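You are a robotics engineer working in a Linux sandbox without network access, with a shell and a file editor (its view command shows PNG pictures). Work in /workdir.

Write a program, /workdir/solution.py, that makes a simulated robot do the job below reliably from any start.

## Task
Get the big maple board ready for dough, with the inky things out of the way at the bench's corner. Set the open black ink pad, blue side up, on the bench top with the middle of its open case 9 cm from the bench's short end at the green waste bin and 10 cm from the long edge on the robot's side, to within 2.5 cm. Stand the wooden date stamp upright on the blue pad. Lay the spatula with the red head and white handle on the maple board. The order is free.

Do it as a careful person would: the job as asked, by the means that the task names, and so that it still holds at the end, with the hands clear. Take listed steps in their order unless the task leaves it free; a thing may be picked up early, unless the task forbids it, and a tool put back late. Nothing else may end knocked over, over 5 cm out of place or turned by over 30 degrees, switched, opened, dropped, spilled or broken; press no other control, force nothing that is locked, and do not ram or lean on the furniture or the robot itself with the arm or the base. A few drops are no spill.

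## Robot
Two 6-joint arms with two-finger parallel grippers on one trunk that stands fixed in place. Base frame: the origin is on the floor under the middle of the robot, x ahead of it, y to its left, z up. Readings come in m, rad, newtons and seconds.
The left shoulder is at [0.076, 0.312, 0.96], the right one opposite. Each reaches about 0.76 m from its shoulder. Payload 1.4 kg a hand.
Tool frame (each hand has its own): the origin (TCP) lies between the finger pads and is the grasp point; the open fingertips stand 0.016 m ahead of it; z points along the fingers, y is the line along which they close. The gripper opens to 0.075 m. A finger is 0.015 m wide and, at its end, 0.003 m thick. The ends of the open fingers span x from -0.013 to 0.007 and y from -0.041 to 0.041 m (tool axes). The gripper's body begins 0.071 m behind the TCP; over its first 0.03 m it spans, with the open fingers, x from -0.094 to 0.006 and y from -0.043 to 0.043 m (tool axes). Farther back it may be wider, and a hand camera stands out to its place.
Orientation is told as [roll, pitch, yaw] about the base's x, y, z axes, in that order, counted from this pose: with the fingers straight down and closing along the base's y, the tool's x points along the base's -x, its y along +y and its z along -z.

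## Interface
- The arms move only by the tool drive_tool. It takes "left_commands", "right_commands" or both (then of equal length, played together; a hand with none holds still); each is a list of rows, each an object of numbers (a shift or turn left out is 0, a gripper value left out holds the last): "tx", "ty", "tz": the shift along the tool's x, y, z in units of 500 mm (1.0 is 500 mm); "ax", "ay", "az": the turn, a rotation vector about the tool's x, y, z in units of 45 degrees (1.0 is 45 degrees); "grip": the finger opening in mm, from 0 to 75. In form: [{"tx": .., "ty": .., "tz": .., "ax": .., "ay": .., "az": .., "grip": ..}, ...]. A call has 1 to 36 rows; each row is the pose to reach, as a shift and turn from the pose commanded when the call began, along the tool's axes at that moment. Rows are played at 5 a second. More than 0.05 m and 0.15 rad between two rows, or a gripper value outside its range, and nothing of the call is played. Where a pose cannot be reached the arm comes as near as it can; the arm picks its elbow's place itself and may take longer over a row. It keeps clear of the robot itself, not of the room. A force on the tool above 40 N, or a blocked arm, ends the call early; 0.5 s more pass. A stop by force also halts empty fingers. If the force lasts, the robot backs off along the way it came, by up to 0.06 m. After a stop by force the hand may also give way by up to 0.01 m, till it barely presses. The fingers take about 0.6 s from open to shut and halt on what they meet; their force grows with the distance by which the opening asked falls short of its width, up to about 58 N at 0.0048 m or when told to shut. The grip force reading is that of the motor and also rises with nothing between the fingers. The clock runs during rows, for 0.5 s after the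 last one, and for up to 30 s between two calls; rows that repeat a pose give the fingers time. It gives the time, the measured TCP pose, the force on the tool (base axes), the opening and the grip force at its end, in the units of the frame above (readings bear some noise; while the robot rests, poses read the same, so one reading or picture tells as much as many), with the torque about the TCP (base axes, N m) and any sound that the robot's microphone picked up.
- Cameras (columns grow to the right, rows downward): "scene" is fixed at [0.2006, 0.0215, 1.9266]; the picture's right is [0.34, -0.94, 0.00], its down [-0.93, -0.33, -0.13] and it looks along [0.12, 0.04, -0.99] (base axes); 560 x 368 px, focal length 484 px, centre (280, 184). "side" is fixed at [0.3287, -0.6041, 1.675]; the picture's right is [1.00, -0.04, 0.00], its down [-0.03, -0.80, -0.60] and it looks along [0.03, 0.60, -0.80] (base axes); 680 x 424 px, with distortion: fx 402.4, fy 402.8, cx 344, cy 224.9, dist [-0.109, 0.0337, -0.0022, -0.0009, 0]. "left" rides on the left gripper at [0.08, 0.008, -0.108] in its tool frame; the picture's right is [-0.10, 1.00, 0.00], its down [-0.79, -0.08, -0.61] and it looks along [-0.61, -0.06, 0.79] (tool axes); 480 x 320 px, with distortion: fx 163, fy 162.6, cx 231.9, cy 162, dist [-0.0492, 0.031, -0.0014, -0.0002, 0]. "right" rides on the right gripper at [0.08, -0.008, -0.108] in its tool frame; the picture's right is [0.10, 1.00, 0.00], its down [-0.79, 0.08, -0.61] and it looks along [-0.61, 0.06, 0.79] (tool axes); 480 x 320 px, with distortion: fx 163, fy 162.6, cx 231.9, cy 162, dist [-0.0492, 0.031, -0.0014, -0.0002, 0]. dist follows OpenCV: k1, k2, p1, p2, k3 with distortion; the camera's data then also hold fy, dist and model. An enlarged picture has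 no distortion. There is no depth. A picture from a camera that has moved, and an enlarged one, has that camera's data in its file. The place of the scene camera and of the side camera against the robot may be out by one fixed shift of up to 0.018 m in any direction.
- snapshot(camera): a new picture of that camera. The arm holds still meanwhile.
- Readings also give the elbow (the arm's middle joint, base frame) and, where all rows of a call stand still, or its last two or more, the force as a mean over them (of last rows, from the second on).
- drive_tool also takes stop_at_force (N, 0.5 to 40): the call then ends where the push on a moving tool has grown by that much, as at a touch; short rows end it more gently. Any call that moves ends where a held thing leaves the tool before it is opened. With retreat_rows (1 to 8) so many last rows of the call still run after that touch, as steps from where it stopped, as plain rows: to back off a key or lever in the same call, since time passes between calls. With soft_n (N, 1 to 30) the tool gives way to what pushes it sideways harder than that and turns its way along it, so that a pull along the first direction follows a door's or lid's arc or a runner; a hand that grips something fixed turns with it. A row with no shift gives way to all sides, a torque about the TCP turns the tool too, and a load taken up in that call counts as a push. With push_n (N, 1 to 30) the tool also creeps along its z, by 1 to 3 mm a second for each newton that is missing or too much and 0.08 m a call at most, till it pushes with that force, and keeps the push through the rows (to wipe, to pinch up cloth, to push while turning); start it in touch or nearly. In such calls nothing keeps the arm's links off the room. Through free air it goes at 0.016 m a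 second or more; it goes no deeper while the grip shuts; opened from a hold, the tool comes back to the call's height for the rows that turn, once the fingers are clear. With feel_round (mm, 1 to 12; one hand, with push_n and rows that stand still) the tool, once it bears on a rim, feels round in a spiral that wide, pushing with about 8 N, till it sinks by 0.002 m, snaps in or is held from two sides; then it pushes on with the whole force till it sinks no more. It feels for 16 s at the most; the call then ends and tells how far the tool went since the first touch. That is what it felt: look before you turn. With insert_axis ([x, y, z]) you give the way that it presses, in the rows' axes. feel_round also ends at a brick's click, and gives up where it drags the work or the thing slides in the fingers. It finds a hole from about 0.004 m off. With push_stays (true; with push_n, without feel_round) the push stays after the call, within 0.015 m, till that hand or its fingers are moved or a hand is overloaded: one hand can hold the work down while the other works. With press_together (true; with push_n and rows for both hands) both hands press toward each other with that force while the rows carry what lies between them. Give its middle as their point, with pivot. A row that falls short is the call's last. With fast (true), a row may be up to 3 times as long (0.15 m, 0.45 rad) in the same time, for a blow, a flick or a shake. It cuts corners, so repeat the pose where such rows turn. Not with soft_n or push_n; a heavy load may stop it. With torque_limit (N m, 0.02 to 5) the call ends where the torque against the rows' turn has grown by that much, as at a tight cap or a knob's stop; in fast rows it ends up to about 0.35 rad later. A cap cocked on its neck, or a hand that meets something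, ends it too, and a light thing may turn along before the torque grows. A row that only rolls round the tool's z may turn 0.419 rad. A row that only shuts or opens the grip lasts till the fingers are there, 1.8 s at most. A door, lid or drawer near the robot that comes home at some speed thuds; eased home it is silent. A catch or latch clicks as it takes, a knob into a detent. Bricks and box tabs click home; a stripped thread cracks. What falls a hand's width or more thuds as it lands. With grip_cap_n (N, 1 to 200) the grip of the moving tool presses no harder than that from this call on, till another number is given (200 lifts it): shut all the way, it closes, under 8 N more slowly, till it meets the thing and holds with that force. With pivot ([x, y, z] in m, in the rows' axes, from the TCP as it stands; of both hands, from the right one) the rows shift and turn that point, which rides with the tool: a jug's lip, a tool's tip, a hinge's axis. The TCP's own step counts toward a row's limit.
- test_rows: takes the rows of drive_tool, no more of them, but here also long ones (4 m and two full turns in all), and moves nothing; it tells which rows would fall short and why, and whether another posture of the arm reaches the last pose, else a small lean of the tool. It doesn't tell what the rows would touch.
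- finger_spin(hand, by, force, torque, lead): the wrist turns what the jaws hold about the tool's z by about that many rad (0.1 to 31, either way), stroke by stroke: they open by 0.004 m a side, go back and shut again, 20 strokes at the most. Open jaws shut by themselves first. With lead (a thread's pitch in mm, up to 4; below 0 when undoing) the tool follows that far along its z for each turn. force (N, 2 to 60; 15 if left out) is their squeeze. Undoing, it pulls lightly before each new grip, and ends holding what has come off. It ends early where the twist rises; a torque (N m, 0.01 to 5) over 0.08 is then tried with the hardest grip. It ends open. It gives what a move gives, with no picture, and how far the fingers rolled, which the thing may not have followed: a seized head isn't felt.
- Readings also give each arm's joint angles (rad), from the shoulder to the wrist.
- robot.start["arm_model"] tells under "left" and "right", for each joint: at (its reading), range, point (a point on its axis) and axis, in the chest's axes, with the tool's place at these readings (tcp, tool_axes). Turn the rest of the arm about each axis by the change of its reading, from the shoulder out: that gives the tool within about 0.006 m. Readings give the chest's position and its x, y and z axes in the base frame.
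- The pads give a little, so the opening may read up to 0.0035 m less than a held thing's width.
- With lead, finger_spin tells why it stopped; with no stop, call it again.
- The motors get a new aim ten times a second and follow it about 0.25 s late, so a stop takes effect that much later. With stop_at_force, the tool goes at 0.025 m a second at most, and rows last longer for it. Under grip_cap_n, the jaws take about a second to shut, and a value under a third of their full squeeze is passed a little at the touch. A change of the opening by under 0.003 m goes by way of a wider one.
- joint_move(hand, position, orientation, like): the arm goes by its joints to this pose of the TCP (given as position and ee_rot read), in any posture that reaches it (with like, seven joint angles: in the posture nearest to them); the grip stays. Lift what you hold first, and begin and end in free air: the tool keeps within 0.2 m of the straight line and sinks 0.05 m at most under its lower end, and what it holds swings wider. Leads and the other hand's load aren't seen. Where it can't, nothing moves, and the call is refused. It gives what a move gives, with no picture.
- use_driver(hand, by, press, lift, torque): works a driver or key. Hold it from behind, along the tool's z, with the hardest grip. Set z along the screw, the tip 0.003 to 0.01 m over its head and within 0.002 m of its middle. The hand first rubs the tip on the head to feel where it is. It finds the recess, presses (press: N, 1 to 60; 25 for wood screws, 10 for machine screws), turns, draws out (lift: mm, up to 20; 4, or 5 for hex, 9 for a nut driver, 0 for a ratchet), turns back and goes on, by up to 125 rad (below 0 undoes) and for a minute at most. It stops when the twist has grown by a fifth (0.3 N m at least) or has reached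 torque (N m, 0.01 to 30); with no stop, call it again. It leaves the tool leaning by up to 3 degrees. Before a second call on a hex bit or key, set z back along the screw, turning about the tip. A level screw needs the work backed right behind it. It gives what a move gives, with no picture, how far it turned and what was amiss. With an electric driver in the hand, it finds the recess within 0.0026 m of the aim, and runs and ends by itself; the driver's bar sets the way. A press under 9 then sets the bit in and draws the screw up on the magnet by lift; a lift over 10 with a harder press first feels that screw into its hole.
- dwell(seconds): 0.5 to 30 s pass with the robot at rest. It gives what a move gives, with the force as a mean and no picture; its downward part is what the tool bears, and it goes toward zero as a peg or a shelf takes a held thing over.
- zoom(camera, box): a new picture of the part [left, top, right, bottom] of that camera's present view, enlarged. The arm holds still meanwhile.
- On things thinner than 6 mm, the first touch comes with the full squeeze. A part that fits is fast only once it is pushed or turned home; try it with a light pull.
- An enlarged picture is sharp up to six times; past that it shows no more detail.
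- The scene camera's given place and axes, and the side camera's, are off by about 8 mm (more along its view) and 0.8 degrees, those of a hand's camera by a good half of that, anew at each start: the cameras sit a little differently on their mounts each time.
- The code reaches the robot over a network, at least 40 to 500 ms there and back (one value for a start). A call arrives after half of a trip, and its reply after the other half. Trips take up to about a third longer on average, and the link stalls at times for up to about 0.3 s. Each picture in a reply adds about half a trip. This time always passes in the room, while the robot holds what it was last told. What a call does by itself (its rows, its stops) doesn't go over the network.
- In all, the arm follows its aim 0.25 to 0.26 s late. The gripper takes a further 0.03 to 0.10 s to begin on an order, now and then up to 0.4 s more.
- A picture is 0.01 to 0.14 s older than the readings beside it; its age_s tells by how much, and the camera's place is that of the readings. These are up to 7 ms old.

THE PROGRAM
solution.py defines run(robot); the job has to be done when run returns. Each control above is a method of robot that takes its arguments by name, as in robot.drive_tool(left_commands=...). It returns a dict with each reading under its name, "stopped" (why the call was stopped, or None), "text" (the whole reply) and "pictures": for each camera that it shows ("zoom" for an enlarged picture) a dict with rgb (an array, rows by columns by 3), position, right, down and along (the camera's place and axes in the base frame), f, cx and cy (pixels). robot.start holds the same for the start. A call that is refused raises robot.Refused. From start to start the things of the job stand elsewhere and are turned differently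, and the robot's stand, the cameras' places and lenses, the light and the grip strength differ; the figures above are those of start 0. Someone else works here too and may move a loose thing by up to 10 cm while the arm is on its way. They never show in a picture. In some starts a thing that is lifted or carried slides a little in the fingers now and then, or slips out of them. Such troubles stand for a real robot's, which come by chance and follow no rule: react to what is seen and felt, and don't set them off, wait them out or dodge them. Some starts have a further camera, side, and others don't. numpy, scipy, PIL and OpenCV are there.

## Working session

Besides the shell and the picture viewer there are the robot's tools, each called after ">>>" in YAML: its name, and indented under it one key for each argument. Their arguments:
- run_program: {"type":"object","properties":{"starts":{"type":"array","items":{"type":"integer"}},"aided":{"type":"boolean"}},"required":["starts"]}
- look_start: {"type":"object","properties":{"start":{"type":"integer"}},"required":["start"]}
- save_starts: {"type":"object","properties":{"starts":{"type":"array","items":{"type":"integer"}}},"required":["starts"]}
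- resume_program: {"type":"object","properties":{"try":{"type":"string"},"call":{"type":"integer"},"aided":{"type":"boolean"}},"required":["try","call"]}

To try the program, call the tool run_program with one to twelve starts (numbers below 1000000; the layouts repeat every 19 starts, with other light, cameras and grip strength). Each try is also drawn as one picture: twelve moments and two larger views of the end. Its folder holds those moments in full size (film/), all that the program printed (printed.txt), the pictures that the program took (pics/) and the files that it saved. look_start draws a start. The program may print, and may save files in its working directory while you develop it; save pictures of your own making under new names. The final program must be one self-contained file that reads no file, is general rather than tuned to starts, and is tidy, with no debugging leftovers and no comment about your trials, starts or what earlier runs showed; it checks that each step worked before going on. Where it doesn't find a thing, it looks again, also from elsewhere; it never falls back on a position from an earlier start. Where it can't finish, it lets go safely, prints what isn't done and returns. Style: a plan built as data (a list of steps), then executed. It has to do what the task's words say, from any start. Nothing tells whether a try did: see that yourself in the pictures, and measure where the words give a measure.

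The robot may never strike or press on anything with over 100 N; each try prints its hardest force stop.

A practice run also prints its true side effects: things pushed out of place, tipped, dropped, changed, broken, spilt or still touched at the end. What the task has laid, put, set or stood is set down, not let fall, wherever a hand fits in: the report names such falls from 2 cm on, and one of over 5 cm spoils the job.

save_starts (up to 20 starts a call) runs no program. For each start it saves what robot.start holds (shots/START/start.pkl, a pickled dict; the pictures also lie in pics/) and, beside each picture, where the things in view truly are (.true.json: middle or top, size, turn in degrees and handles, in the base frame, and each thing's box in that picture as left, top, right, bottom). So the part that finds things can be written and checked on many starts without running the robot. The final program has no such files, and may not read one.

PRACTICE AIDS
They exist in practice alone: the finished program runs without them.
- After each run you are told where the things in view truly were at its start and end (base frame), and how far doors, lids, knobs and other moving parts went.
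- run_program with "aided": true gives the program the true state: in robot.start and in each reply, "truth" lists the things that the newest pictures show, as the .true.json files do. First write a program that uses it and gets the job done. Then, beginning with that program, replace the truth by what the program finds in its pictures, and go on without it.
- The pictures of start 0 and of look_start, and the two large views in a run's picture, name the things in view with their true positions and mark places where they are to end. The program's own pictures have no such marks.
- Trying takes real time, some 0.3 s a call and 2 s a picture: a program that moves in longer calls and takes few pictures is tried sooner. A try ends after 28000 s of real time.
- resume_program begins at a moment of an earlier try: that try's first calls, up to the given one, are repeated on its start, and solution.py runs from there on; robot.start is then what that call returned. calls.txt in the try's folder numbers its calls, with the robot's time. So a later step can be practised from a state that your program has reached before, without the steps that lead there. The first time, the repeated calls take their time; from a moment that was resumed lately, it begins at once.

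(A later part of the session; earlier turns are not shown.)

View /workdir/w/a.png

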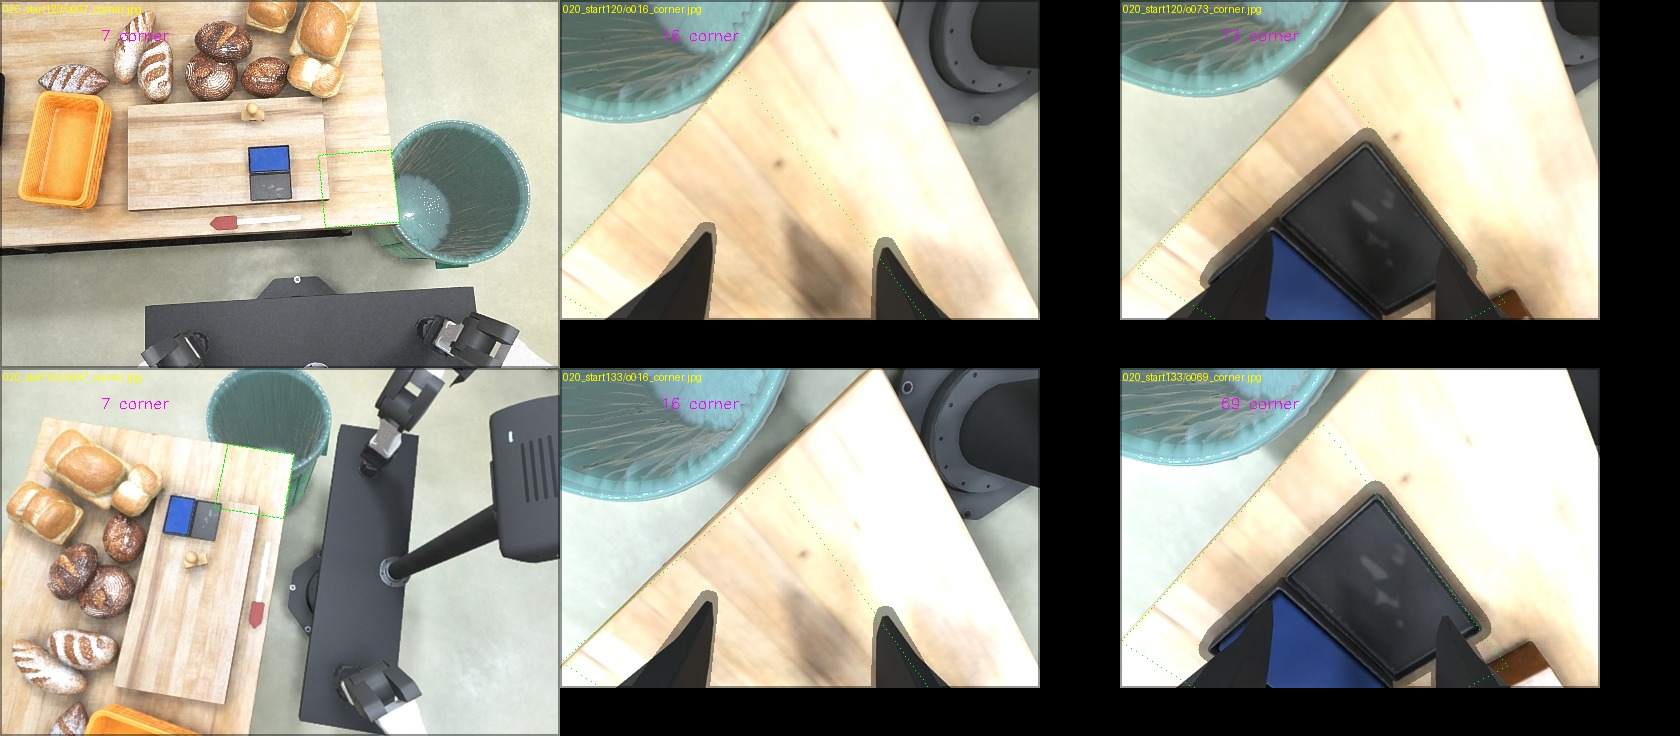

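```bash
cd /workdir && cat src/a_geometry.py src/b_vision.py
```

```text
"""Clears the maple board: ink pad to the bench's corner, stamp onto the pad, spatula onto the board.

The fixed cameras tell roughly where things are. Each grasp and set-down is then steered by the hand's
own camera, which fits the thing's known outline to the picture. The job itself is the list PLAN.
Poses are 4 x 4 matrices in the base frame; lengths are in metres and angles in radians.
"""
import functools
import itertools
from collections import namedtuple

import cv2
import numpy as np
from scipy.spatial.transform import Rotation

DEG = np.pi / 180
UP = np.array([0.0, 0.0, 1.0])

# Sizes of the furniture and of the things.
BENCH_HEIGHT, BENCH_THICKNESS = 0.88, 0.044
BOARD_SIZE = np.array([0.288, 0.53, 0.03])
BOARD_TOP = BENCH_HEIGHT + BOARD_SIZE[2]
FELT_MIDDLE = np.array([0.036, 0.0, 0.014])
FELT_SIZE = np.array([0.058, 0.096])
KNOB_MIDDLE = np.array([0.0, 0.0, 0.062])
HEAD_MIDDLE = np.array([0.081, 0.0, 0.008])
HEAD_SIZE = np.array([0.05, 0.034])

# The task's measure: the pad's middle from the bench's long edge and from its short end.
PAD_GOAL = np.array([0.10, 0.09, 0.0])


class Trouble(Exception):
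    """A step did not go as planned; the hands are cleared and it is looked at anew."""


# ---------------------------------------------------------------- poses

def turn(axis, angle):
    c, s = np.cos(angle), np.sin(angle)
    i, j = {"x": (1, 2), "y": (2, 0), "z": (0, 1)}[axis]
    matrix = np.eye(3)
    matrix[i, i], matrix[i, j], matrix[j, i], matrix[j, j] = c, -s, s, c
    return matrix


def pose(place=(0, 0, 0), axes=np.eye(3)):
    matrix = np.eye(4)
    matrix[:3, :3], matrix[:3, 3] = axes, place
    return matrix


def level(place, yaw):
    return pose(place, turn("z", yaw))


def place_of(frame):
    return frame[:3, 3].copy()


def yaw_of(frame):
    return np.arctan2(frame[1, 0] - frame[0, 1], frame[0, 0] + frame[1, 1])


def tilt_of(frame):
    return np.arccos(np.clip(frame[2, 2], -1, 1))


def levelled(frame, pivot=np.zeros(3)):
    return level(apply(frame, pivot), yaw_of(frame)) @ pose(-pivot)


def shifted(frame, shift):
    return pose(frame[:3, 3] + shift, frame[:3, :3])


def inverse(frame):
    return pose(-frame[:3, :3].T @ frame[:3, 3], frame[:3, :3].T)


def apply(frame, points):
    return np.asarray(points) @ frame[:3, :3].T + frame[:3, 3]


def difference(a, b):
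    """Shift and rotation vector, in base axes, that lead from pose a to pose b."""
    return np.r_[b[:3, 3] - a[:3, 3], Rotation.from_matrix(b[:3, :3] @ a[:3, :3].T).as_rotvec()]


def moved(frame, change):
    return pose(frame[:3, 3] + change[:3], Rotation.from_rotvec(change[3:]).as_matrix() @ frame[:3, :3])


def apart(a, b, shift, angle):
    """How many steps of that shift and angle lie between two poses."""
    change = difference(a, b)
    return max(norm(change[:3]) / shift, norm(change[3:]) / angle)


def line(a, b, step):
    count = max(int(np.ceil(apart(a, b, step, 4 * step))), 1)
    return [moved(a, difference(a, b) * k / count) for k in range(1, count + 1)]


def at_height(frame, height):
    return shifted(frame, UP * (height - frame[2, 3]))


def wrap(angle, period=2 * np.pi):
    return (angle + period / 2) % period - period / 2


def norm(vector):
    return np.linalg.norm(vector, axis=-1)


def unit(vector):
    return vector / (norm(vector)[..., None] + 1e-12)


def box(xs, ys, zs):
    return np.array(list(itertools.product(xs, ys, zs)), float)


def bevelled(xs, ys, zs, bevel):
    spans = np.array([xs, ys, zs], float)
    return np.vstack([box(*(spans + np.outer(1 - face, [bevel, -bevel]))) for face in np.eye(3)])


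def lathe(*rings):
    angles = np.arange(20) * np.pi / 10
    return np.array([(r * np.cos(a), r * np.sin(a), z) for z, r in rings for a in angles])


# ---------------------------------------------------------------- pictures

def blur(image, sigma):
    return cv2.GaussianBlur(image, (0, 0), sigma)


def sample(image, pixels, outside=0):
    """The image's values at an array of (column, row) places."""
    flat = np.clip(pixels, -9999, 9999).astype(np.float32).reshape(len(pixels), -1, 2)
    values = cv2.remap(image, flat, None, cv2.INTER_LINEAR, borderValue=outside)
    return values.reshape(pixels.shape[:-1] + image.shape[2:])


class View:
    """A picture without distortion, its camera's pose and the pixels that are of no use."""

    def __init__(self, rgb, camera, focal, centre, blind):
        self.rgb, self.camera, self.focal, self.centre, self.blind = rgb, camera, focal, centre, blind
        self.eye = place_of(camera)
        red, green, blue = np.moveaxis(np.log(rgb.astype(np.float32) + 20), 2, 0)
        self.light = blur((red + green + blue) / 3, 0.8)
        self.red = blur(red - green, 1.2)
        self.yellow = blur(green - blue, 1.2)
        self.tones = np.dstack([self.light, 2.5 * self.red, 2.5 * self.yellow])
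        gx, gy = (cv2.Sobel(self.tones, -1, *order, scale=0.125) for order in ((1, 0), (0, 1)))
        xx, yy, xy = (gx * gx).sum(2), (gy * gy).sum(2), (gx * gy).sum(2)
        # Edge directions as doubled angles: nearly of length 1 on clear edges, 0 on plain areas.
        self.edges = np.dstack([xx - yy, 2 * xy]) * ((1 - blind) / (xx + yy + 0.03 ** 2))[..., None]

    @classmethod
    def of(cls, picture, camera=None):
        rgb, focal = np.ascontiguousarray(picture["rgb"], np.uint8), picture["f"]
        centre = np.array([picture["cx"], picture["cy"]])
        seen = np.ones(rgb.shape[:2], np.float32)
        if picture.get("dist") is not None:
            lens = np.array([[focal, 0, centre[0]], [0, picture.get("fy", focal), centre[1]], [0, 0, 1]])
            plain = np.array([[focal, 0, centre[0]], [0, focal, centre[1]], [0, 0, 1]])
            rgb, seen = (cv2.undistort(image, lens, np.array(picture["dist"], float), None, plain)
                         for image in (rgb, seen))
        if camera is None:
            camera = pose(picture["position"], np.column_stack([picture[key] for key in ("right", "down", "along")]))
        return cls(rgb, camera, focal, centre, 1 - cv2.erode(seen, np.ones((5, 5)), borderValue=0))

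    def shrunk(self, factor):
        if factor > 0.9:
            return self
        rgb, blind = (cv2.resize(image, None, fx=factor, fy=factor, interpolation=cv2.INTER_AREA)
                      for image in (self.rgb, self.blind))
        return View(rgb, self.camera, self.focal * factor, (self.centre + 0.5) * factor - 0.5, blind)

    def depth(self, points):
        return (points - self.eye) @ self.camera[:3, 2]

    def project(self, points):
        local = (points - self.eye) @ self.camera[:3, :3]
        return self.focal * local[..., :2] / np.maximum(local[..., 2:], 1e-4) + self.centre

    def slopes(self, points):
        """How the pixels of the points change with their places (N x 2 x 3)."""
        flat = (self.project(points) - self.centre) / self.focal
        axes = self.camera[:3, :3].T
        return (axes[:2] - flat[..., None] * axes[2]) * (self.focal / self.depth(points))[:, None, None]

    def rays(self, pixels):
        flat = (np.asarray(pixels) - self.centre) / self.focal
        return flat @ self.camera[:3, :2].T + self.camera[:3, 2]

    def on_plane(self, pixels, height):
        rays = self.rays(pixels)
        return self.eye + rays * (height - self.eye[2]) / np.minimum(rays[..., 2:], -1e-3)

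    def shows(self, points):
        return sample(self.blind, self.project(points), 1) < 0.3

    def without(self, parts, margin):
        """The same view, blind where convex parts (arrays of corners) stand in the way."""
        mask = np.zeros(self.blind.shape, np.uint8)
        for part in parts:
            hull = cv2.convexHull(np.clip(self.project(part), -9999, 9999).astype(np.int32))
            width = 2 * margin * self.focal / max(self.depth(part).mean(), 0.05)
            cv2.fillConvexPoly(mask, hull, 1)
            cv2.polylines(mask, [hull], True, 1, int(width) + 3)
        return View(self.rgb, self.camera, self.focal, self.centre, np.maximum(self.blind, mask))


# ---------------------------------------------------------------- fitting outlines

Found = namedtuple("Found", "pose score share")
NOTHING = Found(np.eye(4), 0.0, 0.0)


def merit(found):
    return found.score * min(found.share + 0.4, 1)


def best_of(found):
    return max(found, key=merit, default=NOTHING)


class Shape:
    """A thing as convex parts. covers[i] lists the parts that hide the outline of part i."""

    def __init__(self, parts, covers, spacing, grain):
        self.parts, self.covers, self.spacing, self.grain = parts, covers, spacing, grain
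        self.corners = np.vstack(parts)
        self.low, self.high = self.corners.min(0), self.corners.max(0)
        self.middle = (self.low + self.high) / 2
        self.foot = box(*np.linspace(self.low, self.high, 7).T[:2], [0])

    def placed(self, frame):
        return [apply(frame, part) for part in self.parts]

    def outline(self, frame, view):
        """Points on the outline as the view's camera sees it, and their outward normals in the picture."""
        eye = apply(inverse(frame), view.eye)
        rims = [self.rim(part, eye) for part in self.parts]
        points, normals = [], []
        for (corners, planes), covers in zip(rims, self.covers):
            sides = np.roll(corners, -1, 0) - corners
            ends = np.cumsum(norm(sides))
            along = np.arange(self.spacing / 2, ends[-1], self.spacing)
            side = np.searchsorted(ends, along)
            dots = corners[side] + sides[side] * (1 - (ends[side] - along) / norm(sides)[side])[:, None]
            free = np.ones(len(dots), bool)
            for other in covers:
                free &= ((dots - eye) @ rims[other][1].T).max(1) > 0.0008
            points.append(dots[free])
            normals.append(planes[side][free])
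        normals = np.vstack(normals) @ frame[:3, :3].T @ view.camera[:3, :2]
        return apply(frame, np.vstack(points)), unit(normals)

    @staticmethod
    def rim(part, eye):
        """The corners of a convex part's outline and the planes from the eye through its sides."""
        axis = unit(np.clip(eye, part.min(0), part.max(0)) - eye + 1e-6)
        first = np.cross(axis, np.eye(3)[np.argmin(abs(axis))])
        rays = part - eye
        flat = rays @ np.column_stack([first, np.cross(axis, first)]) / (rays @ axis)[:, None]
        hull = rays[cv2.convexHull(flat.astype(np.float32), returnPoints=False)[:, 0]]
        return hull + eye, unit(np.cross(np.roll(hull, -1, 0), hull))


def doubled(normals):
    return np.column_stack([normals[:, 0] ** 2 - normals[:, 1] ** 2, 2 * normals[:, 0] * normals[:, 1]])


def rate(view, shape, frame):
    """How well the outline lies on edges of the picture, and which share of it can be seen."""
    points, normals = shape.outline(frame, view)
    seen = view.shows(points)
    if seen.sum() < 8:
        return Found(frame, 0.0, 0.0)
    pixels = view.project(points[seen])[:, None] + normals[seen, None] * np.array([[-1.0], [0.0], [1.0]])
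    agreement = (sample(view.edges, pixels) * doubled(normals[seen])[:, None]).sum(2).max(1)
    return Found(frame, float(agreement.mean()), float(seen.mean()))


def refine(view, shape, frame, doubt, reaches=(4, 3, 2, 1.5, 1, 1)):
    """Pulls the outline onto the nearest edges. doubt: how far each of the pose's six values may be off."""
    middle = pose(shape.middle)
    first = now = frame @ middle
    stiffness = np.diag(1 / np.square(doubt))
    grain = shape.grain * view.focal / max(view.depth(place_of(now)), 0.08)
    for reach in reaches:
        points, normals = shape.outline(now @ inverse(middle), view)
        seen = view.shows(points)
        if seen.sum() < 8:
            break
        points, normals = points[seen], normals[seen]
        span = int(np.clip(reach * grain, 2, 30)) + 1
        offsets = np.arange(-span - 1, span + 1.1, 0.5)
        pixels = view.project(points)[:, None] + normals[:, None] * offsets[:, None]
        aside = normals[:, None, ::-1] * [1.5, -1.5]
        tones = sum(sample(view.tones, pixels + k * aside) for k in (-1, 0, 1)) / 3
        strength = norm(tones[:, 4:] - tones[:, :-4]) * (sample(view.blind, pixels[:, 2:-2], 1) < 0.3)
        best = np.argmax(strength * np.exp(-(offsets[2:-2] / span) ** 2), 1)
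        misses, strength = offsets[2:-2][best], strength[np.arange(len(best)), best]
        pulls = np.einsum("ni,nij->nj", normals, view.slopes(points))
        jacobian = np.hstack([pulls, np.cross(points - place_of(now), pulls)])
        change, trust = np.zeros(6), strength ** 2 / (strength ** 2 + 0.06 ** 2) / (0.7 * span) ** 2
        for scale in (span, span / 2, span / 4, span / 4):
            weighted = jacobian.T * trust / (1 + ((misses - jacobian @ change) / scale) ** 2) ** 2
            change = np.linalg.solve(weighted @ jacobian + stiffness,
                                     weighted @ misses + stiffness @ difference(now, first))
        now = moved(now, change)
    return rate(view, shape, now @ inverse(middle))


def search(view, shape, guesses, radius, doubt, keep=6):
    """Slides the outline of each guessed pose over the picture; gives the best matches, refined."""
    middles = np.array([apply(guess, shape.middle) for guess in guesses])
    small = view.shrunk(max(np.median(view.depth(middles)), 0.08) / (view.focal * shape.grain))
    edges = blur(small.edges, 1.3)
    steps = np.arange(-int(radius / shape.grain / 2), int(radius / shape.grain / 2) + 1)
    grid = np.stack(np.meshgrid(steps, steps), -1).reshape(-1, 2) * 2 * shape.grain
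    grid, spread, matches = grid[norm(grid) <= radius], np.diag(np.square(doubt[:3])), []
    for guess, middle in zip(guesses, middles):
        if view.depth(middle) < 0.04:
            continue
        points, normals = shape.outline(guess, small)
        slides = grid * small.focal / small.depth(middle)
        values = sample(edges, small.project(points)[:, None] + slides)
        scores = np.einsum("nsk,nk->s", values, doubled(normals)) / len(points)
        slope = small.slopes(middle[None])[0]
        shift = spread @ slope.T @ np.linalg.solve(slope @ spread @ slope.T, slides[np.argmax(scores)])
        matches.append((scores.max(), shifted(guess, shift)))
    matches.sort(key=lambda match: -match[0])
    found = [refine(view, shape, frame, doubt) for _, frame in matches[:keep]]
    return sorted(found, key=merit, reverse=True)


def doubts(across, height, tilt, yaw):
    return np.array([across, across, height, tilt * DEG, tilt * DEG, yaw * DEG])


# How far a thing may be from where it is expected: seen by a fixed camera, seen by a hand, held in a hand.
RESTING = doubts(0.03, 0.0005, 0.1, 10)
LOOSE = doubts(0.02, 0.009, 1.5, 10)
HELD = doubts(0.004, 0.004, 2, 3)

PAD = Shape([box((-0.072, 0), (-0.055, 0.055), (0, 0.008)), box((0, 0.072), (-0.055, 0.055), (0, 0.016)),
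             box((0.007, 0.065), (-0.048, 0.048), (0.0135, 0.014))], [[1], [0], []], 0.006, 0.0018)
STAMP = Shape([bevelled((-0.031, 0.031), (-0.015, 0.015), (0.0022, 0.0182), 0.002),
               lathe((0.0182, 0.009), (0.0363, 0.0069)),
               lathe((0.0363, 0.0069), (0.055, 0.0144), (0.06, 0.0159), (0.065, 0.0157), (0.07, 0.014),
                     (0.074, 0.0102), (0.078, 0.0005))], [[1, 2], [2], [1]], 0.003, 0.0012)
TOPPLE = pose(axes=turn("x", -89 * DEG)) @ pose((0, -0.015, 0))
LYING_STAMP = Shape(STAMP.placed(TOPPLE), STAMP.covers, STAMP.spacing, STAMP.grain)
SPATULA = Shape([np.vstack([box((0.051, 0.101), (-0.018, 0.018), heights), box([0.1205], [0], heights)])
                 for heights in ((0, 0.008), (0.0075, 0.008))]
                + [box((-0.1205, 0.051), (-0.008, 0.008), (0, 0.008))], [[2], [], [1]], 0.004, 0.0015)


def fingertips(gap):
    """The ends of both fingers as the hand's camera sees them, in the tool's frame."""
    wedge = np.array([(4, 0.5, 16), (4, 2.9, 16), (4, 5.7, 1), (4, -4.3, 1)]) / 1000
    return Shape([(wedge + [0, gap / 2, 0]) * [1, side, 1] for side in (-1, 1)], [[], []], 0.0008, 0.0005)


def gripper(gap):
    """The parts of the gripper that stand in its camera's way, in the tool's frame."""
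    finger = np.vstack([box((0, 0.006), (0, 0.003), [0.016]), box((-0.075, -0.012), (0, 0.026), [-0.06])])
    body = box((-0.094, -0.012), (-0.03 - gap / 2, 0.03 + gap / 2), (-0.14, -0.056))
    return [(finger + [0, gap / 2, 0]) * [1, side, 1] for side in (-1, 1)] + [body]
```

```bash
cd /workdir && cat src/d_arm.py src/e_planner.py; cat w/viz.py w/ed.py; ls w
```

```text
# ---------------------------------------------------------------- cameras and arms

class Camera:
    """One of the robot's cameras; pose is where it is now taken to be."""

    def __init__(self, robot, name):
        self.robot, self.name = robot, name
        self.first = View.of(robot.start["pictures"][name])
        self.pose = self.first.camera

    def view(self):
        return View.of(self.robot.snapshot(camera=self.name)["pictures"][self.name], self.pose)

    def steady_view(self):
        """A hand may still be settling when its readings rest, so this waits till two views agree."""
        view = self.view()
        for _ in range(10):
            before, view = view, self.view()
            change = view.light - before.light
            if (abs(blur(change, 1) - blur(change, 3)) > 0.08).mean() < 0.005:
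                break
        return view

    def close_up(self, place, radius):
        local, size = apply(inverse(self.pose), place), np.array(self.first.blind.shape[::-1])
        half = np.minimum(size * radius * self.first.focal / local[2] / size[1], size / 2)
        middle = np.clip(self.first.focal * local[:2] / local[2] + self.first.centre, half, size - half)
        reply = self.robot.zoom(camera=self.name, box=np.r_[middle - half, middle + half].astype(int).tolist())
        return View.of(reply["pictures"]["zoom"], self.pose)


DOWN = np.diag([-1.0, 1.0, -1.0])
FINGERTIP = np.array([0.004, 0.0, 0.016])
WIDE_OPEN = 0.075
SHOULDER, UPPER_ARM, FOREARM, WRIST = 0.02, 0.264, np.hypot(0.245, 0.06), 0.074
ELBOW_KINK, FULL_SPAN = np.arctan2(0.06, 0.245), 0.509
HAND = np.array([0.044, 0.0, 0.1663])
JOINT_LIMITS = np.array([[-2.55, -1.5, 0.1, -1.52, -1.4, -2.04], [2.55, 2.0, 2.9, 1.52, 1.4, 2.04]])
STRAIGHT_DOWN = np.array([0, 0.3, 1.7, np.pi - 2, 0, 0])
SAFE_HEIGHT = 1.05


def attitude(heading, lean, roll=0.0):
    """The tool's axes when the fingers lean from straight down toward that heading."""
    return turn("z", heading) @ turn("y", -lean) @ turn("z", roll) @ DOWN


class Arm:
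    """Moves one arm. Its methods take true poses; these differ from the motors' readings by offsets of the
    wrist's joints and by a shift, both of which are learnt from the hand's pictures."""

    def __init__(self, robot, name):
        self.robot, self.name, self.side = robot, name, 1 if name == "left" else -1
        self.base = np.array([0.06, 0.3 * self.side, 0.96])
        self.offsets, self.shift, self.trim = np.zeros(6), np.zeros(3), np.zeros(6)
        self.bench_axes, self.spread = np.eye(3), np.diag(np.square([3.5 * DEG, 2 * DEG, 3 * DEG]))
        self.opening, self.parked = WIDE_OPEN, False
        self.load, self.grip = None, None
        self.read(robot.start)
        self.command = self.reading
        self.camera = Camera(robot, name)
        self.mount = inverse(self.reading) @ self.camera.pose

    def read(self, reply):
        axes = Rotation.from_euler("xyz", reply[f"{self.name}_ee_rot"]).as_matrix() @ DOWN
        self.reading, self.gap = pose(reply[f"{self.name}_position"], axes), reply[f"{self.name}_finger_gap"]

    @property
    def pose(self):
        angles = self.joints(self.reading)[0]
        error = difference(self.tool_at(angles), self.tool_at(angles + self.offsets))
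        return shifted(moved(self.reading, error), self.shift)

    def joints(self, frame, offsets=0):
        """The joint angles nearest to a pose, less the offsets, and how far they are from their limits."""
        wrist = apply(frame, -HAND) - self.base
        swing = np.arctan2(wrist[1], wrist[0])
        axes = turn("z", -swing) @ frame[:3, :3]
        pitch, aside = np.arctan2(-axes[2, 2], axes[0, 2]), np.arcsin(0.999999 * axes[1, 2])
        out, up = np.hypot(*wrist[:2]) - SHOULDER - WRIST * np.cos(pitch), wrist[2] + WRIST * np.sin(pitch)
        span = min(max(np.hypot(out, up), 0.1), FULL_SPAN)
        bend = np.arccos((span ** 2 - UPPER_ARM ** 2 - FOREARM ** 2) / (2 * UPPER_ARM * FOREARM))
        shoulder = np.arctan2(out, up) - np.arctan2(FOREARM * np.sin(bend), UPPER_ARM + FOREARM * np.cos(bend))
        rest = (turn("y", pitch) @ turn("z", aside)).T @ axes
        angles = np.array([swing, shoulder, bend + ELBOW_KINK, pitch - shoulder - bend - ELBOW_KINK + np.pi / 2,
                           aside, np.arctan2(rest[2, 1], rest[1, 1])]) - offsets
        reserve = min(*(angles - JOINT_LIMITS[0]), *(JOINT_LIMITS[1] - angles), 6 * (FULL_SPAN - np.hypot(out, up)))
        return np.clip(angles, *JOINT_LIMITS), reserve

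    def tool_at(self, angles):
        swing, shoulder, elbow, wrist, aside, roll = angles
        forearm, pitch = shoulder + elbow - ELBOW_KINK, shoulder + elbow + wrist - np.pi / 2
        out = SHOULDER + UPPER_ARM * np.sin(shoulder) + FOREARM * np.sin(forearm) + WRIST * np.cos(pitch)
        up = UPPER_ARM * np.cos(shoulder) + FOREARM * np.cos(forearm) - WRIST * np.sin(pitch)
        axes = turn("z", swing) @ turn("y", pitch) @ turn("z", aside) @ turn("x", roll) @ turn("y", np.pi / 2)
        return pose(self.base + turn("z", swing) @ [out, 0, up] + axes @ HAND, axes)

    def posture(self, frame):
        return self.joints(shifted(frame, -self.shift), self.offsets)[0]

    def reserve(self, frame):
        return self.joints(shifted(frame, -self.shift), self.offsets)[1]

    def bearing(self, frame):
        return np.arctan2(frame[1, 3] - self.base[1], frame[0, 3] - self.base[0])

    def first_reachable(self, frames):
        return max(frames, key=lambda frame: min(self.reserve(frame), 0.03))

    def within_reach(self, frame):
        """The pose itself, or where that is too far, one that leans outward and is drawn in."""
        outward = turn("z", self.bearing(frame))[:, 0]
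        step = np.r_[-0.003 * outward, np.cross(outward, UP) * DEG]
        return self.first_reachable([moved(frame, k * step) for k in range(30)])

    def play(self, postures):
        """Drives through lists of joint angles, one row each."""
        frames, units = [self.tool_at(angles) for angles in postures], np.repeat([0.5, 45 * DEG], 3)
        for first in range(0, len(frames), 36):
            part = frames[first:first + 36]
            changes = [difference(np.eye(4), inverse(self.command) @ frame) / units for frame in part]
            rows = [dict(zip(("tx", "ty", "tz", "ax", "ay", "az"), change.tolist()), grip=1000 * float(self.opening))
                    for change in changes]
            reply = self.robot.drive_tool(**{f"{self.name}_commands": rows})
            self.read(reply)
            self.command, self.parked = self.reading if reply["stopped"] else part[-1], False
            if reply["stopped"]:
                raise Trouble(f"the {self.name} arm stopped: {reply['stopped']}")

    def follow(self, frames, step):
        """Goes in straight lines through the poses, by so much a row."""
        way = [self.command]
        for frame in frames:
            way += line(way[-1], moved(self.tool_at(self.posture(frame)), self.trim), step)
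        self.play([self.joints(frame)[0] for frame in way[1:] + way[-1:]])

    def go(self, target, step=0.015, within=None):
        """Goes straight to the pose; given within, it makes up for sag and friction till it is that near."""
        self.follow([target], step)
        for _ in range(4 if within else 0):
            if apart(self.pose, target, within, 12 * within) < 1:
                break
            self.adjust(0.9 * difference(self.pose, target))
            self.follow([target], step)

    def adjust(self, change):
        limit = np.repeat([0.02, 0.08], 3)
        self.trim = np.clip(self.trim + change, -limit, limit)

    def swing(self, *targets):
        """Goes through the poses by turning all joints evenly."""
        way, self.trim = [self.joints(self.command)[0]], np.zeros(6)
        for target in targets:
            angles = self.posture(target)
            fine = [self.tool_at(between) for between in np.linspace(way[-1], angles, 21)]
            rows = 20 * max(apart(a, b, 0.04, 0.135) for a, b in zip(fine, fine[1:]))
            way += list(np.linspace(way[-1], angles, int(rows) + 2)[1:])
        self.play(way[1:] + way[-1:])

    def set_fingers(self, opening):
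        self.opening = opening
        self.play([self.joints(self.command)[0]] * 4)

    def touch_down(self, target, beyond):
        """Sinks toward the pose, at most so far beyond it; tells whether the tool was held up, and then eases off."""
        height = min(self.pose[2, 3] - 0.007, target[2, 3] + 0.012)
        self.go(at_height(target, height), 0.005)
        free_lag = self.pose[2, 3] - height
        while self.pose[2, 3] - height < free_lag + 0.006:
            if self.pose[2, 3] < target[2, 3] - beyond:
                return False
            height -= 0.004
            self.adjust(0.4 * difference(self.pose, target) * [1, 1, 0, 0, 0, 0])
            self.go(at_height(target, height), 0.005)
        self.go(at_height(target, self.pose[2, 3] - free_lag - 0.002), 0.005)
        return True

    def rise(self, height=SAFE_HEIGHT):
        """Straight up off the surface, then on to a height where the hand clears everything."""
        if self.pose[2, 3] < height - 0.015:
            clear = at_height(self.pose, min(self.pose[2, 3] + 0.05, height))
            self.follow([self.within_reach(clear), self.within_reach(at_height(clear, height))], 0.02)

    def drawn_in(self, bearing):
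        return pose(self.base + turn("z", bearing) @ [0.26, 0, 0.11], attitude(bearing, 22 * DEG))

    def park(self, bearing=110 * DEG):
        self.rise()
        self.swing(self.drawn_in(self.bearing(self.pose)), self.drawn_in(self.side * bearing))
        self.parked = True

    def past_fingers(self, view):
        view = View(view.rgb, self.pose @ self.mount, view.focal, view.centre, view.blind)
        return view.without([apply(self.pose, part) for part in gripper(self.gap)], 0.0015)

    def view(self):
        """What the hand's camera sees. The straight edges in it also tell how the hand is truly turned."""
        angles = self.joints(self.reading)[0]
        wrist_axes = [difference(self.tool_at(angles), self.tool_at(angles + one))[3:] for one in np.eye(6)[3:]]
        likely = np.linalg.cholesky(self.spread + np.eye(3) * (0.4 * DEG) ** 2)
        view = self.past_fingers(self.camera.steady_view())
        shares, spread = squareness(view, self.bench_axes, np.transpose(wrist_axes) @ likely)
        offsets = self.offsets + np.r_[0, 0, 0, likely @ shares]
        # The tool's place is read right when the fingers point straight down.
        self.shift += difference(self.tool_at(STRAIGHT_DOWN + offsets), self.tool_at(STRAIGHT_DOWN + self.offsets))[:3]
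        self.offsets, self.spread = offsets, likely @ spread @ likely.T
        self.camera.pose = self.pose @ self.mount
        return self.past_fingers(view)

    def close_up(self, place, radius):
        self.camera.pose = self.pose @ self.mount
        return self.past_fingers(self.camera.close_up(place, radius))

    def find_fingers(self):
        """Tells from where the fingertips show how the camera sits on the hand."""
        tips, self.camera.pose = fingertips(self.gap), self.mount
        view = self.camera.close_up(tips.middle, 0.044)
        guesses = [pose(k * view.camera[:3, 2]) for k in np.linspace(-0.012, 0.012, 7)]
        found = best_of(search(view, tips, guesses, 0.013, doubts(0.005, 0.005, 0.5, 0.5)))
        if found.score > 0.55:
            self.mount = shifted(self.mount, tips.middle - apply(found.pose, tips.middle))
        return found.score > 0.55


# ---------------------------------------------------------------- the things and how they are held

# grips: (cost, the tool's pose in the thing's frame); spare_grips only serve to fetch the thing to a better spot;
# width: the finger gaps that tell of a good hold; flat things are pinched with the fingertips resting beside them.
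Thing = namedtuple("Thing", "name shape finder grips spare_grips opening width flat")


def pinch(tip, heading, lean, bank=0):
    axes = turn("x", bank * DEG) @ attitude(heading * DEG, lean * DEG)
    return pose(tip - axes @ FINGERTIP, axes)


def knob_grips(headings, leans, rolls, shortfalls):
    """With a strong lean the hand is rolled and held a little high, which keeps its camera off the board."""
    return [(abs(lean - 36) / 50 + abs(roll) / 24 + 150 * short,
             pose(KNOB_MIDDLE, attitude(heading * DEG, lean * DEG, roll * DEG)) @ pose((-abs(roll) / 2e4, 0, -short)))
            for heading, lean, roll, short in itertools.product(headings, leans, rolls, shortfalls)]


RIM_GRIPS = [(abs(lean - 26) / 50 + abs(skew) / 12 + heading / 360, pinch((along, side, 0.003), heading + skew, lean))
             for side in (-0.054, 0.054) for along, heading in ((-0.021, 0), (-0.04, 180))
             for skew in range(-16, 17, 8) for lean in range(18, 60, 4)]
KNOB_GRIPS = knob_grips(range(0, 360, 10), range(12, 62, 4), (-12, 0, 12), [0])
FAR_KNOB_GRIPS = knob_grips(range(0, 360, 8), range(64, 84, 2), (-36, -28, -18, 18, 28, 36), (0, 0.005))
LYING_GRIPS = [(abs(skew) / 30, pose(apply(TOPPLE, KNOB_MIDDLE), attitude((heading + skew) * DEG, lean * DEG))
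                @ pose((0, 0, -0.004)))
               for heading in (-90, 90) for skew in range(-30, 31, 15) for lean in range(-60, 51, 5)]
HANDLE_GRIPS = [(abs(lean - 12) / 50 + abs(bank) / 10 + 200 * abs(aside), pinch((0.01, aside, 0), heading, lean, bank))
                for heading in (0, 180) for lean in range(0, 50, 6) for bank in range(-18, 19, 6)
                for aside in (-0.004, 0, 0.004)]

INK_PAD = Thing("ink pad", PAD, find_pad, RIM_GRIPS, [], 0.028, (0.0007, 0.006), True)
DATE_STAMP = Thing("date stamp", STAMP, find_stamp, KNOB_GRIPS, FAR_KNOB_GRIPS, 0.07, (0.024, 0.038), False)
RED_SPATULA = Thing("spatula", SPATULA, find_spatula, HANDLE_GRIPS, [], 0.032, (0.01, 0.021), True)
FALLEN_STAMP = Thing("fallen stamp", LYING_STAMP, find_lying_stamp, LYING_GRIPS, [], 0.056, (0.022, 0.04), False)
THINGS = [INK_PAD, DATE_STAMP, FALLEN_STAMP, RED_SPATULA]


def seen(where, *things):
    return all(thing.name in where for thing in things)


# ---------------------------------------------------------------- choosing grips, places and ways

Choice = namedtuple("Choice", "cost arm grip goal")
IMPOSSIBLE = 20.0
LIFT = 0.02
CARRY_HEIGHT = BOARD_TOP + LIFT


def hand_balls(arm, opening):
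    """Balls (x, y, z, radius in the tool's frame) that fill the fingers, the gripper, the wrist and the camera."""
    finger = np.array([(0, 0, 7, 5), (-15, 0, -20, 12), (-30, 6, -50, 19), (-60, 6, -55, 18)]) / 1000
    half = np.vstack([finger + [0, opening / 2, 0, 0], np.array([(-15, 25, -85, 22), (-72, 25, -85, 22)]) / 1000])
    rest = np.array([(-44, 0, -125, 40), (-44, 0, -175, 45), (45, 0, -112, 12), (80, 8 * arm.side, -108, 15)])
    return np.vstack([half, half * [1, -1, 1, 1], rest / 1000])


class Planner:
    """Weighs the ways to move one thing among the others. Costs of IMPOSSIBLE and more rule a way out."""

    def __init__(self, where, thing):
        self.thing, self.start, self.corner = thing, where[thing.name], place_of(where["corner"])
        deep, wide, thick = BOARD_SIZE * [0.5, 0.5, 1]
        blocks = [(where["corner"], (0, 0, -1), (1, 3, 0)), (where["board"], (-deep, -wide, -thick), (deep, wide, 0))]
        # Bread and baskets stand behind the board and beyond its left end.
        blocks += [(where["board"], (deep, -1, -thick), (1, 2, 0.1)),
                   (where["board"], (-deep, wide + 0.015, -thick), (1, 2, 0.1))]
        blocks += [(where[other.name], part.min(0), part.max(0))
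                   for other in THINGS if other is not thing and seen(where, other) for part in other.shape.parts]
        self.frames, self.lows, self.highs = (np.array(column, float) for column in zip(*blocks))
        self.tall = [apply(frame, high)[2] > BOARD_TOP + LIFT / 2 for frame, _, high in blocks]

    def distances(self, points):
        """From each block to each point; below zero inside it. The first two blocks are bench and board."""
        local = (points - self.frames[:, None, :3, 3]) @ self.frames[:, :3, :3]
        outside = np.maximum(self.lows[:, None] - local, local - self.highs[:, None])
        return norm(np.maximum(outside, 0)) + np.minimum(outside.max(2), 0)

    def effort(self, arm, tool):
        """Grows as the pose nears the joints' limits or other things."""
        reserve = arm.reserve(tool)
        if reserve < 0.012:
            return IMPOSSIBLE + 100 * (0.012 - reserve)
        balls = hand_balls(arm, self.thing.opening)
        gaps = self.distances(apply(tool, balls[:, :3])) - balls[:, 3]
        nearness = np.clip(1 - gaps / 0.03, 0, 1) ** 2
        return (8 * max(0.1 - reserve, 0) + 0.4 * nearness[:2].sum() + 3 * (nearness[2:].max() + nearness[:, -1].max())
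                + 4 * np.clip(1 - gaps[1].min() / 0.01, 0, 1) ** 2 + (gaps.min() < 0) * (IMPOSSIBLE - 1000 * gaps.min()))

    def overhang(self, grip):
        """The height of the free space under the pinched rim: pressing on it there would tip the thing."""
        rim = apply(self.start, apply(grip, FINGERTIP) * [1.3, 1.3, 0])
        return max(self.distances(rim[None])[:2].min(), 0) * self.thing.flat

    def best_goal(self, arm, grip, goals, limit=np.inf):
        best = Choice(limit, arm, grip, None)
        for cost, goal in sorted(goals, key=lambda one: one[0]):
            for frame in (at_height(goal, CARRY_HEIGHT), goal):
                cost += self.effort(arm, frame @ grip) if cost < best.cost else 0
            if cost < best.cost:
                best = Choice(cost, arm, grip, goal)
        return best

    def best_choice(self, arms, grips, goals, leanings):
        """The arm, grip and goal that cost least. leanings: earlier choices with a cost for straying from them."""
        picks, best = [], Choice(IMPOSSIBLE, None, None, None)
        for arm, (cost, grip) in itertools.product(arms, grips):
            cost += self.effort(arm, self.start @ grip)
            if cost < IMPOSSIBLE:
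                cost += min(self.effort(arm, shifted(self.start @ grip, 2 * LIFT * UP)), 1.5)
                cost += 150 * self.overhang(grip)
                for other in leanings:
                    stray = 1 if arm is not other.arm else min(apart(other.grip, grip, 0.1, 0.8), 1)
                    cost += other.cost * stray - min(other.cost, 0)
                picks.append(Choice(cost, arm, grip, None))
        for pick in sorted(picks, key=lambda one: one.cost):
            if pick.cost < best.cost:
                whole = self.best_goal(pick.arm, pick.grip, goals, best.cost - pick.cost)
                best = best if whole.goal is None else whole._replace(cost=pick.cost + whole.cost)
        return best if best.arm else None

    def best_way(self, arm, grip, start, goal):
        """The tool's poses of a low, level carry that stays over the bench and passes around or over other things."""
        start, goal = at_height(start, CARRY_HEIGHT), at_height(goal, CARRY_HEIGHT)
        change = difference(start, goal)
        aside = np.r_[np.cross(change[:3], UP) / (norm(change[:3]) + 1e-6), 0, 0, 0]
        over = [arm.within_reach(shifted(frame, STAMP.high[2] * UP) @ grip) for frame in (start, goal)]
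        ways = [(2 * IMPOSSIBLE, [start @ grip, *over, goal @ grip])]
        for bow, first, last in itertools.product(np.linspace(-0.15, 0.15, 11), (0, 0.3), (0.7, 1)):
            stops = [start] + [moved(start, share * change + bow * aside) for share in (first, last)] + [goal]
            frames = [frame for a, b in zip(stops, stops[1:]) for frame in line(a, b, 0.02)]
            gaps = np.array([self.distances(apply(frame, self.thing.shape.foot))[self.tall].min() for frame in frames])
            if gaps.min() > min(0.006, gaps[0] - 0.001):
                overhang = max((self.corner + 0.04 - place_of(frame))[:2].max() for frame in frames)
                cost = (min(max(self.effort(arm, frame @ grip) for frame in frames), 10) + 0.05 * len(frames)
                        + abs(bow) + np.sum(np.clip(1 - gaps / 0.04, 0, 1) ** 2) + 100 * max(overhang, 0))
                ways.append((cost, [frame @ grip for frame in stops]))
        return min(ways, key=lambda way: way[0])[1]


def margin_on_board(board, points):
    """How far the outermost of the points lies within the board's edges."""
    return (BOARD_SIZE[:2] / 2 - abs(apply(inverse(board), points)[..., :2])).min()


def spots_on_board(where, thing, wish):
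    """Free places on the board as (cost, pose), the cheaper the nearer to the wished place."""
    planner, spots = Planner(where, thing), []
    for place in apply(where["board"], box(np.linspace(-0.09, 0.03, 5), np.linspace(-0.2, 0.2, 9), [0])):
        for twist in np.arange(-60, 61, 15) * DEG:
            spot = level(place, yaw_of(where[thing.name]) + twist)
            points = apply(spot, thing.shape.foot)
            room = min(margin_on_board(where["board"], points), planner.distances(points)[2:].min() - 0.015)
            if room > 0.012:
                # A fallen stamp is stood up most easily when its knob points sideways and a little to the robot.
                askew = 3 * abs(spot[0, 1] + 0.4) if thing is FALLEN_STAMP else 0.5 * abs(twist)
                spots.append((30 * max(0.06 - room, 0) + 5 * norm((place - wish)[:2]) + askew, spot))
    return spots
from data import *
import glob as _g,os,time
if os.path.exists('/workdir/w/a.png'): os.remove('/workdir/w/a.png')
for _f in sorted(_g.glob('/workdir/src/*.py')): exec(compile(open(_f).read(),_f,'exec'))
def draw(view,items,P=None,half=None,n=200):
    if P is None: M=np.array([[1.,0,0],[0,1,0]]);sz=view.rgb.shape[1::-1]; 
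    else:
        u,v=view.project(np.array(P));h=half*view.focal/view.depth(np.array(P));M=np.array([[2*h/n,0,u-h],[0,2*h/n,v-h]]);sz=(n,n)
    if P is None and half: M[:,:2]/=half;sz=(int(sz[0]*half),int(sz[1]*half))
    im=cv2.warpAffine((view.rgb*(1-.4*view.blind[...,None])+view.blind[...,None]*[0,50,0]).astype(np.uint8),M,sz,flags=cv2.INTER_LINEAR|cv2.WARP_INVERSE_MAP)
    for shape,T in items:
        for q in (view.project(shape.outline(T,view)[0])-M[:,2])/M[0,0]:
            if abs(q).max()<3000: cv2.circle(im,(int(round(q[0])),int(round(q[1]))),1 if P is None else 0,(0,255,0),-1)
    return im
def tp(T,name):
    if name=='maple board': return level(np.array(T['top']['top'])+[.02,-.03,0],0)
    t=T[name];c=np.array(t['centre']);y=t['yaw']*DEG
    if name=='maple bench': return level([c[0]-.381,c[1]-1.37,.88],0)
    if name=='maple board': return level([c[0],c[1],.91],y-np.pi/2)
    return level([c[0],c[1],t['foot_top_z'][0]],{'ink pad':y-np.pi/2,'date stamp':y,'red spatula':y+np.pi}[name])
def recs(pattern, thing=None):
    for f in sorted(glob.glob(f'/workdir/runs/{pattern}/rec.pkl')):
        for r in pickle.load(open(f,'rb')):
            if thing is None or r['thing']==thing:
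                r['run']=f.split('/')[-2]; r['v']=View(*r['view'][:4], r['view'][4].astype(np.float32)); yield r
def fd(v): return '(' + ' '.join('%.0f' % x for x in v[:3] * 1000) + '|' + ' '.join('%.0f' % x for x in v[3:] / DEG) + ')'
def sub(path, old, new, count=1):
    s=open(path).read(); assert s.count(old)>=1, (path, old[:60]); open(path,'w').write(s.replace(old,new,count))
def between(path, a, b, new):
    s=open(path).read(); i=s.index(a); j=s.index(b,i) if b else len(s); open(path,'w').write(s[:i]+new+s[j:])
A,B,C,D,E,F,G=['/workdir/src/'+n+'.py' for n in 'a_geometry b_vision c_finders d_arm e_planner f_worker g_plan'.split()]
DEV='/workdir/w/dev.py'
a.png
b.png
build.sh
data.py
dev.py
dist.py
e1.py
e2.py
e3.py
e4.py
ed.py
fit.pkl
hv.py
jm.py
kin.py
lib0.py
m.png
m0.png
m1.png
m2.png
m3.png
man.py
mont.py
plan.py
r1.txt
replay.py
rot.pkl
rot.py
show.sh
src_v0
sum.sh
t.py
t2.py
viz.py
x1.py
x2.py
x3.py
```

```bash
cd /workdir && cat w/data.py | head -40; sed -n 12,20p runs/020_start133/calls.txt | cut -c1-160; ls runs/020_start133/pics | sed -n 1,30p | tr '\n' ' '; ls -d runs/* | sed 's/_start.*//' | uniq -c | tr '\n' ' '
```

```text
import pickle,glob,json,numpy as np,cv2
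from PIL import Image
np.set_printoptions(precision=4,suppress=True,linewidth=170)
def sets():
    for f in sorted(glob.glob('/workdir/runs/00[78]*/data.pkl')):
        D={}
        for e in pickle.load(open(f,'rb')):
            t=e['tag']
            if t=='tips': t+='_'+e['hand'][0]
            D[t]=e
        yield int(f.split('start')[1].split('/')[0]),D
def shots():
    for s in sorted(int(f.split('/')[-1]) for f in glob.glob('/workdir/shots/*')):
        d=pickle.load(open(f'/workdir/shots/{s}/start.pkl','rb'));T={}
        for c in d['pictures']:
            for t in json.load(open(f'/workdir/shots/{s}/pics/000_{c}.true.json'))['things']:
                if 'centre' in t: T[t['name']]=t
                elif t['name']=='maple board': T['top']=t
        yield s,d,T
def grid(ims,cols,out='/workdir/w/a.png',labels=None):
    h=max(i.shape[0] for i in ims);w=max(i.shape[1] for i in ims)
    W=np.zeros((h*((len(ims)+cols-1)//cols),w*cols,3),np.uint8)
    for k,i in enumerate(ims):
        if i.ndim==2: i=np.dstack([np.clip(i*255.,0,255).astype(np.uint8)]*3)
        i=np.ascontiguousarray(i).copy()
        if labels: cv2.putText(i,str(labels[k]),(2,12),0,.45,(255,0,255),1)
        W[k//cols*h:k//cols*h+i.shape[0],k%cols*w:k%cols*w+i.shape[1]]=i
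    Image.fromarray(W).save(out)
12 24.9 s drive_tool
13 27.1 s drive_tool
14 27.2 s snapshot
15 27.6 s snapshot
16 28.0 s zoom
17 30.8 s drive_tool
18 36.1 s drive_tool
19 36.3 s snapshot
20 39.6 s zoom
000_left.json 000_left.png 000_right.json 000_right.png 000_scene.json 000_scene.png 000_side.json 000_side.png 004_zoom.json 004_zoom.png 008_zoom.json 008_zoom.png 009_scene.json 009_scene.png 010_left.json 010_left.png 011_left.json 011_left.png 012_right.json 012_right.png 013_right.json 013_right.png 017_right.json 017_right.png 018_right.json 018_right.png 019_zoom.json 019_zoom.png 024_scene.json 024_scene.png       1 runs/002       1 runs/003       1 runs/004       1 runs/005       1 runs/006       3 runs/007      11 runs/008       1 runs/011       8 runs/012       1 runs/013       4 runs/014      12 runs/015      12 runs/016       1 runs/017      12 runs/018       8 runs/019       8 runs/020 
```

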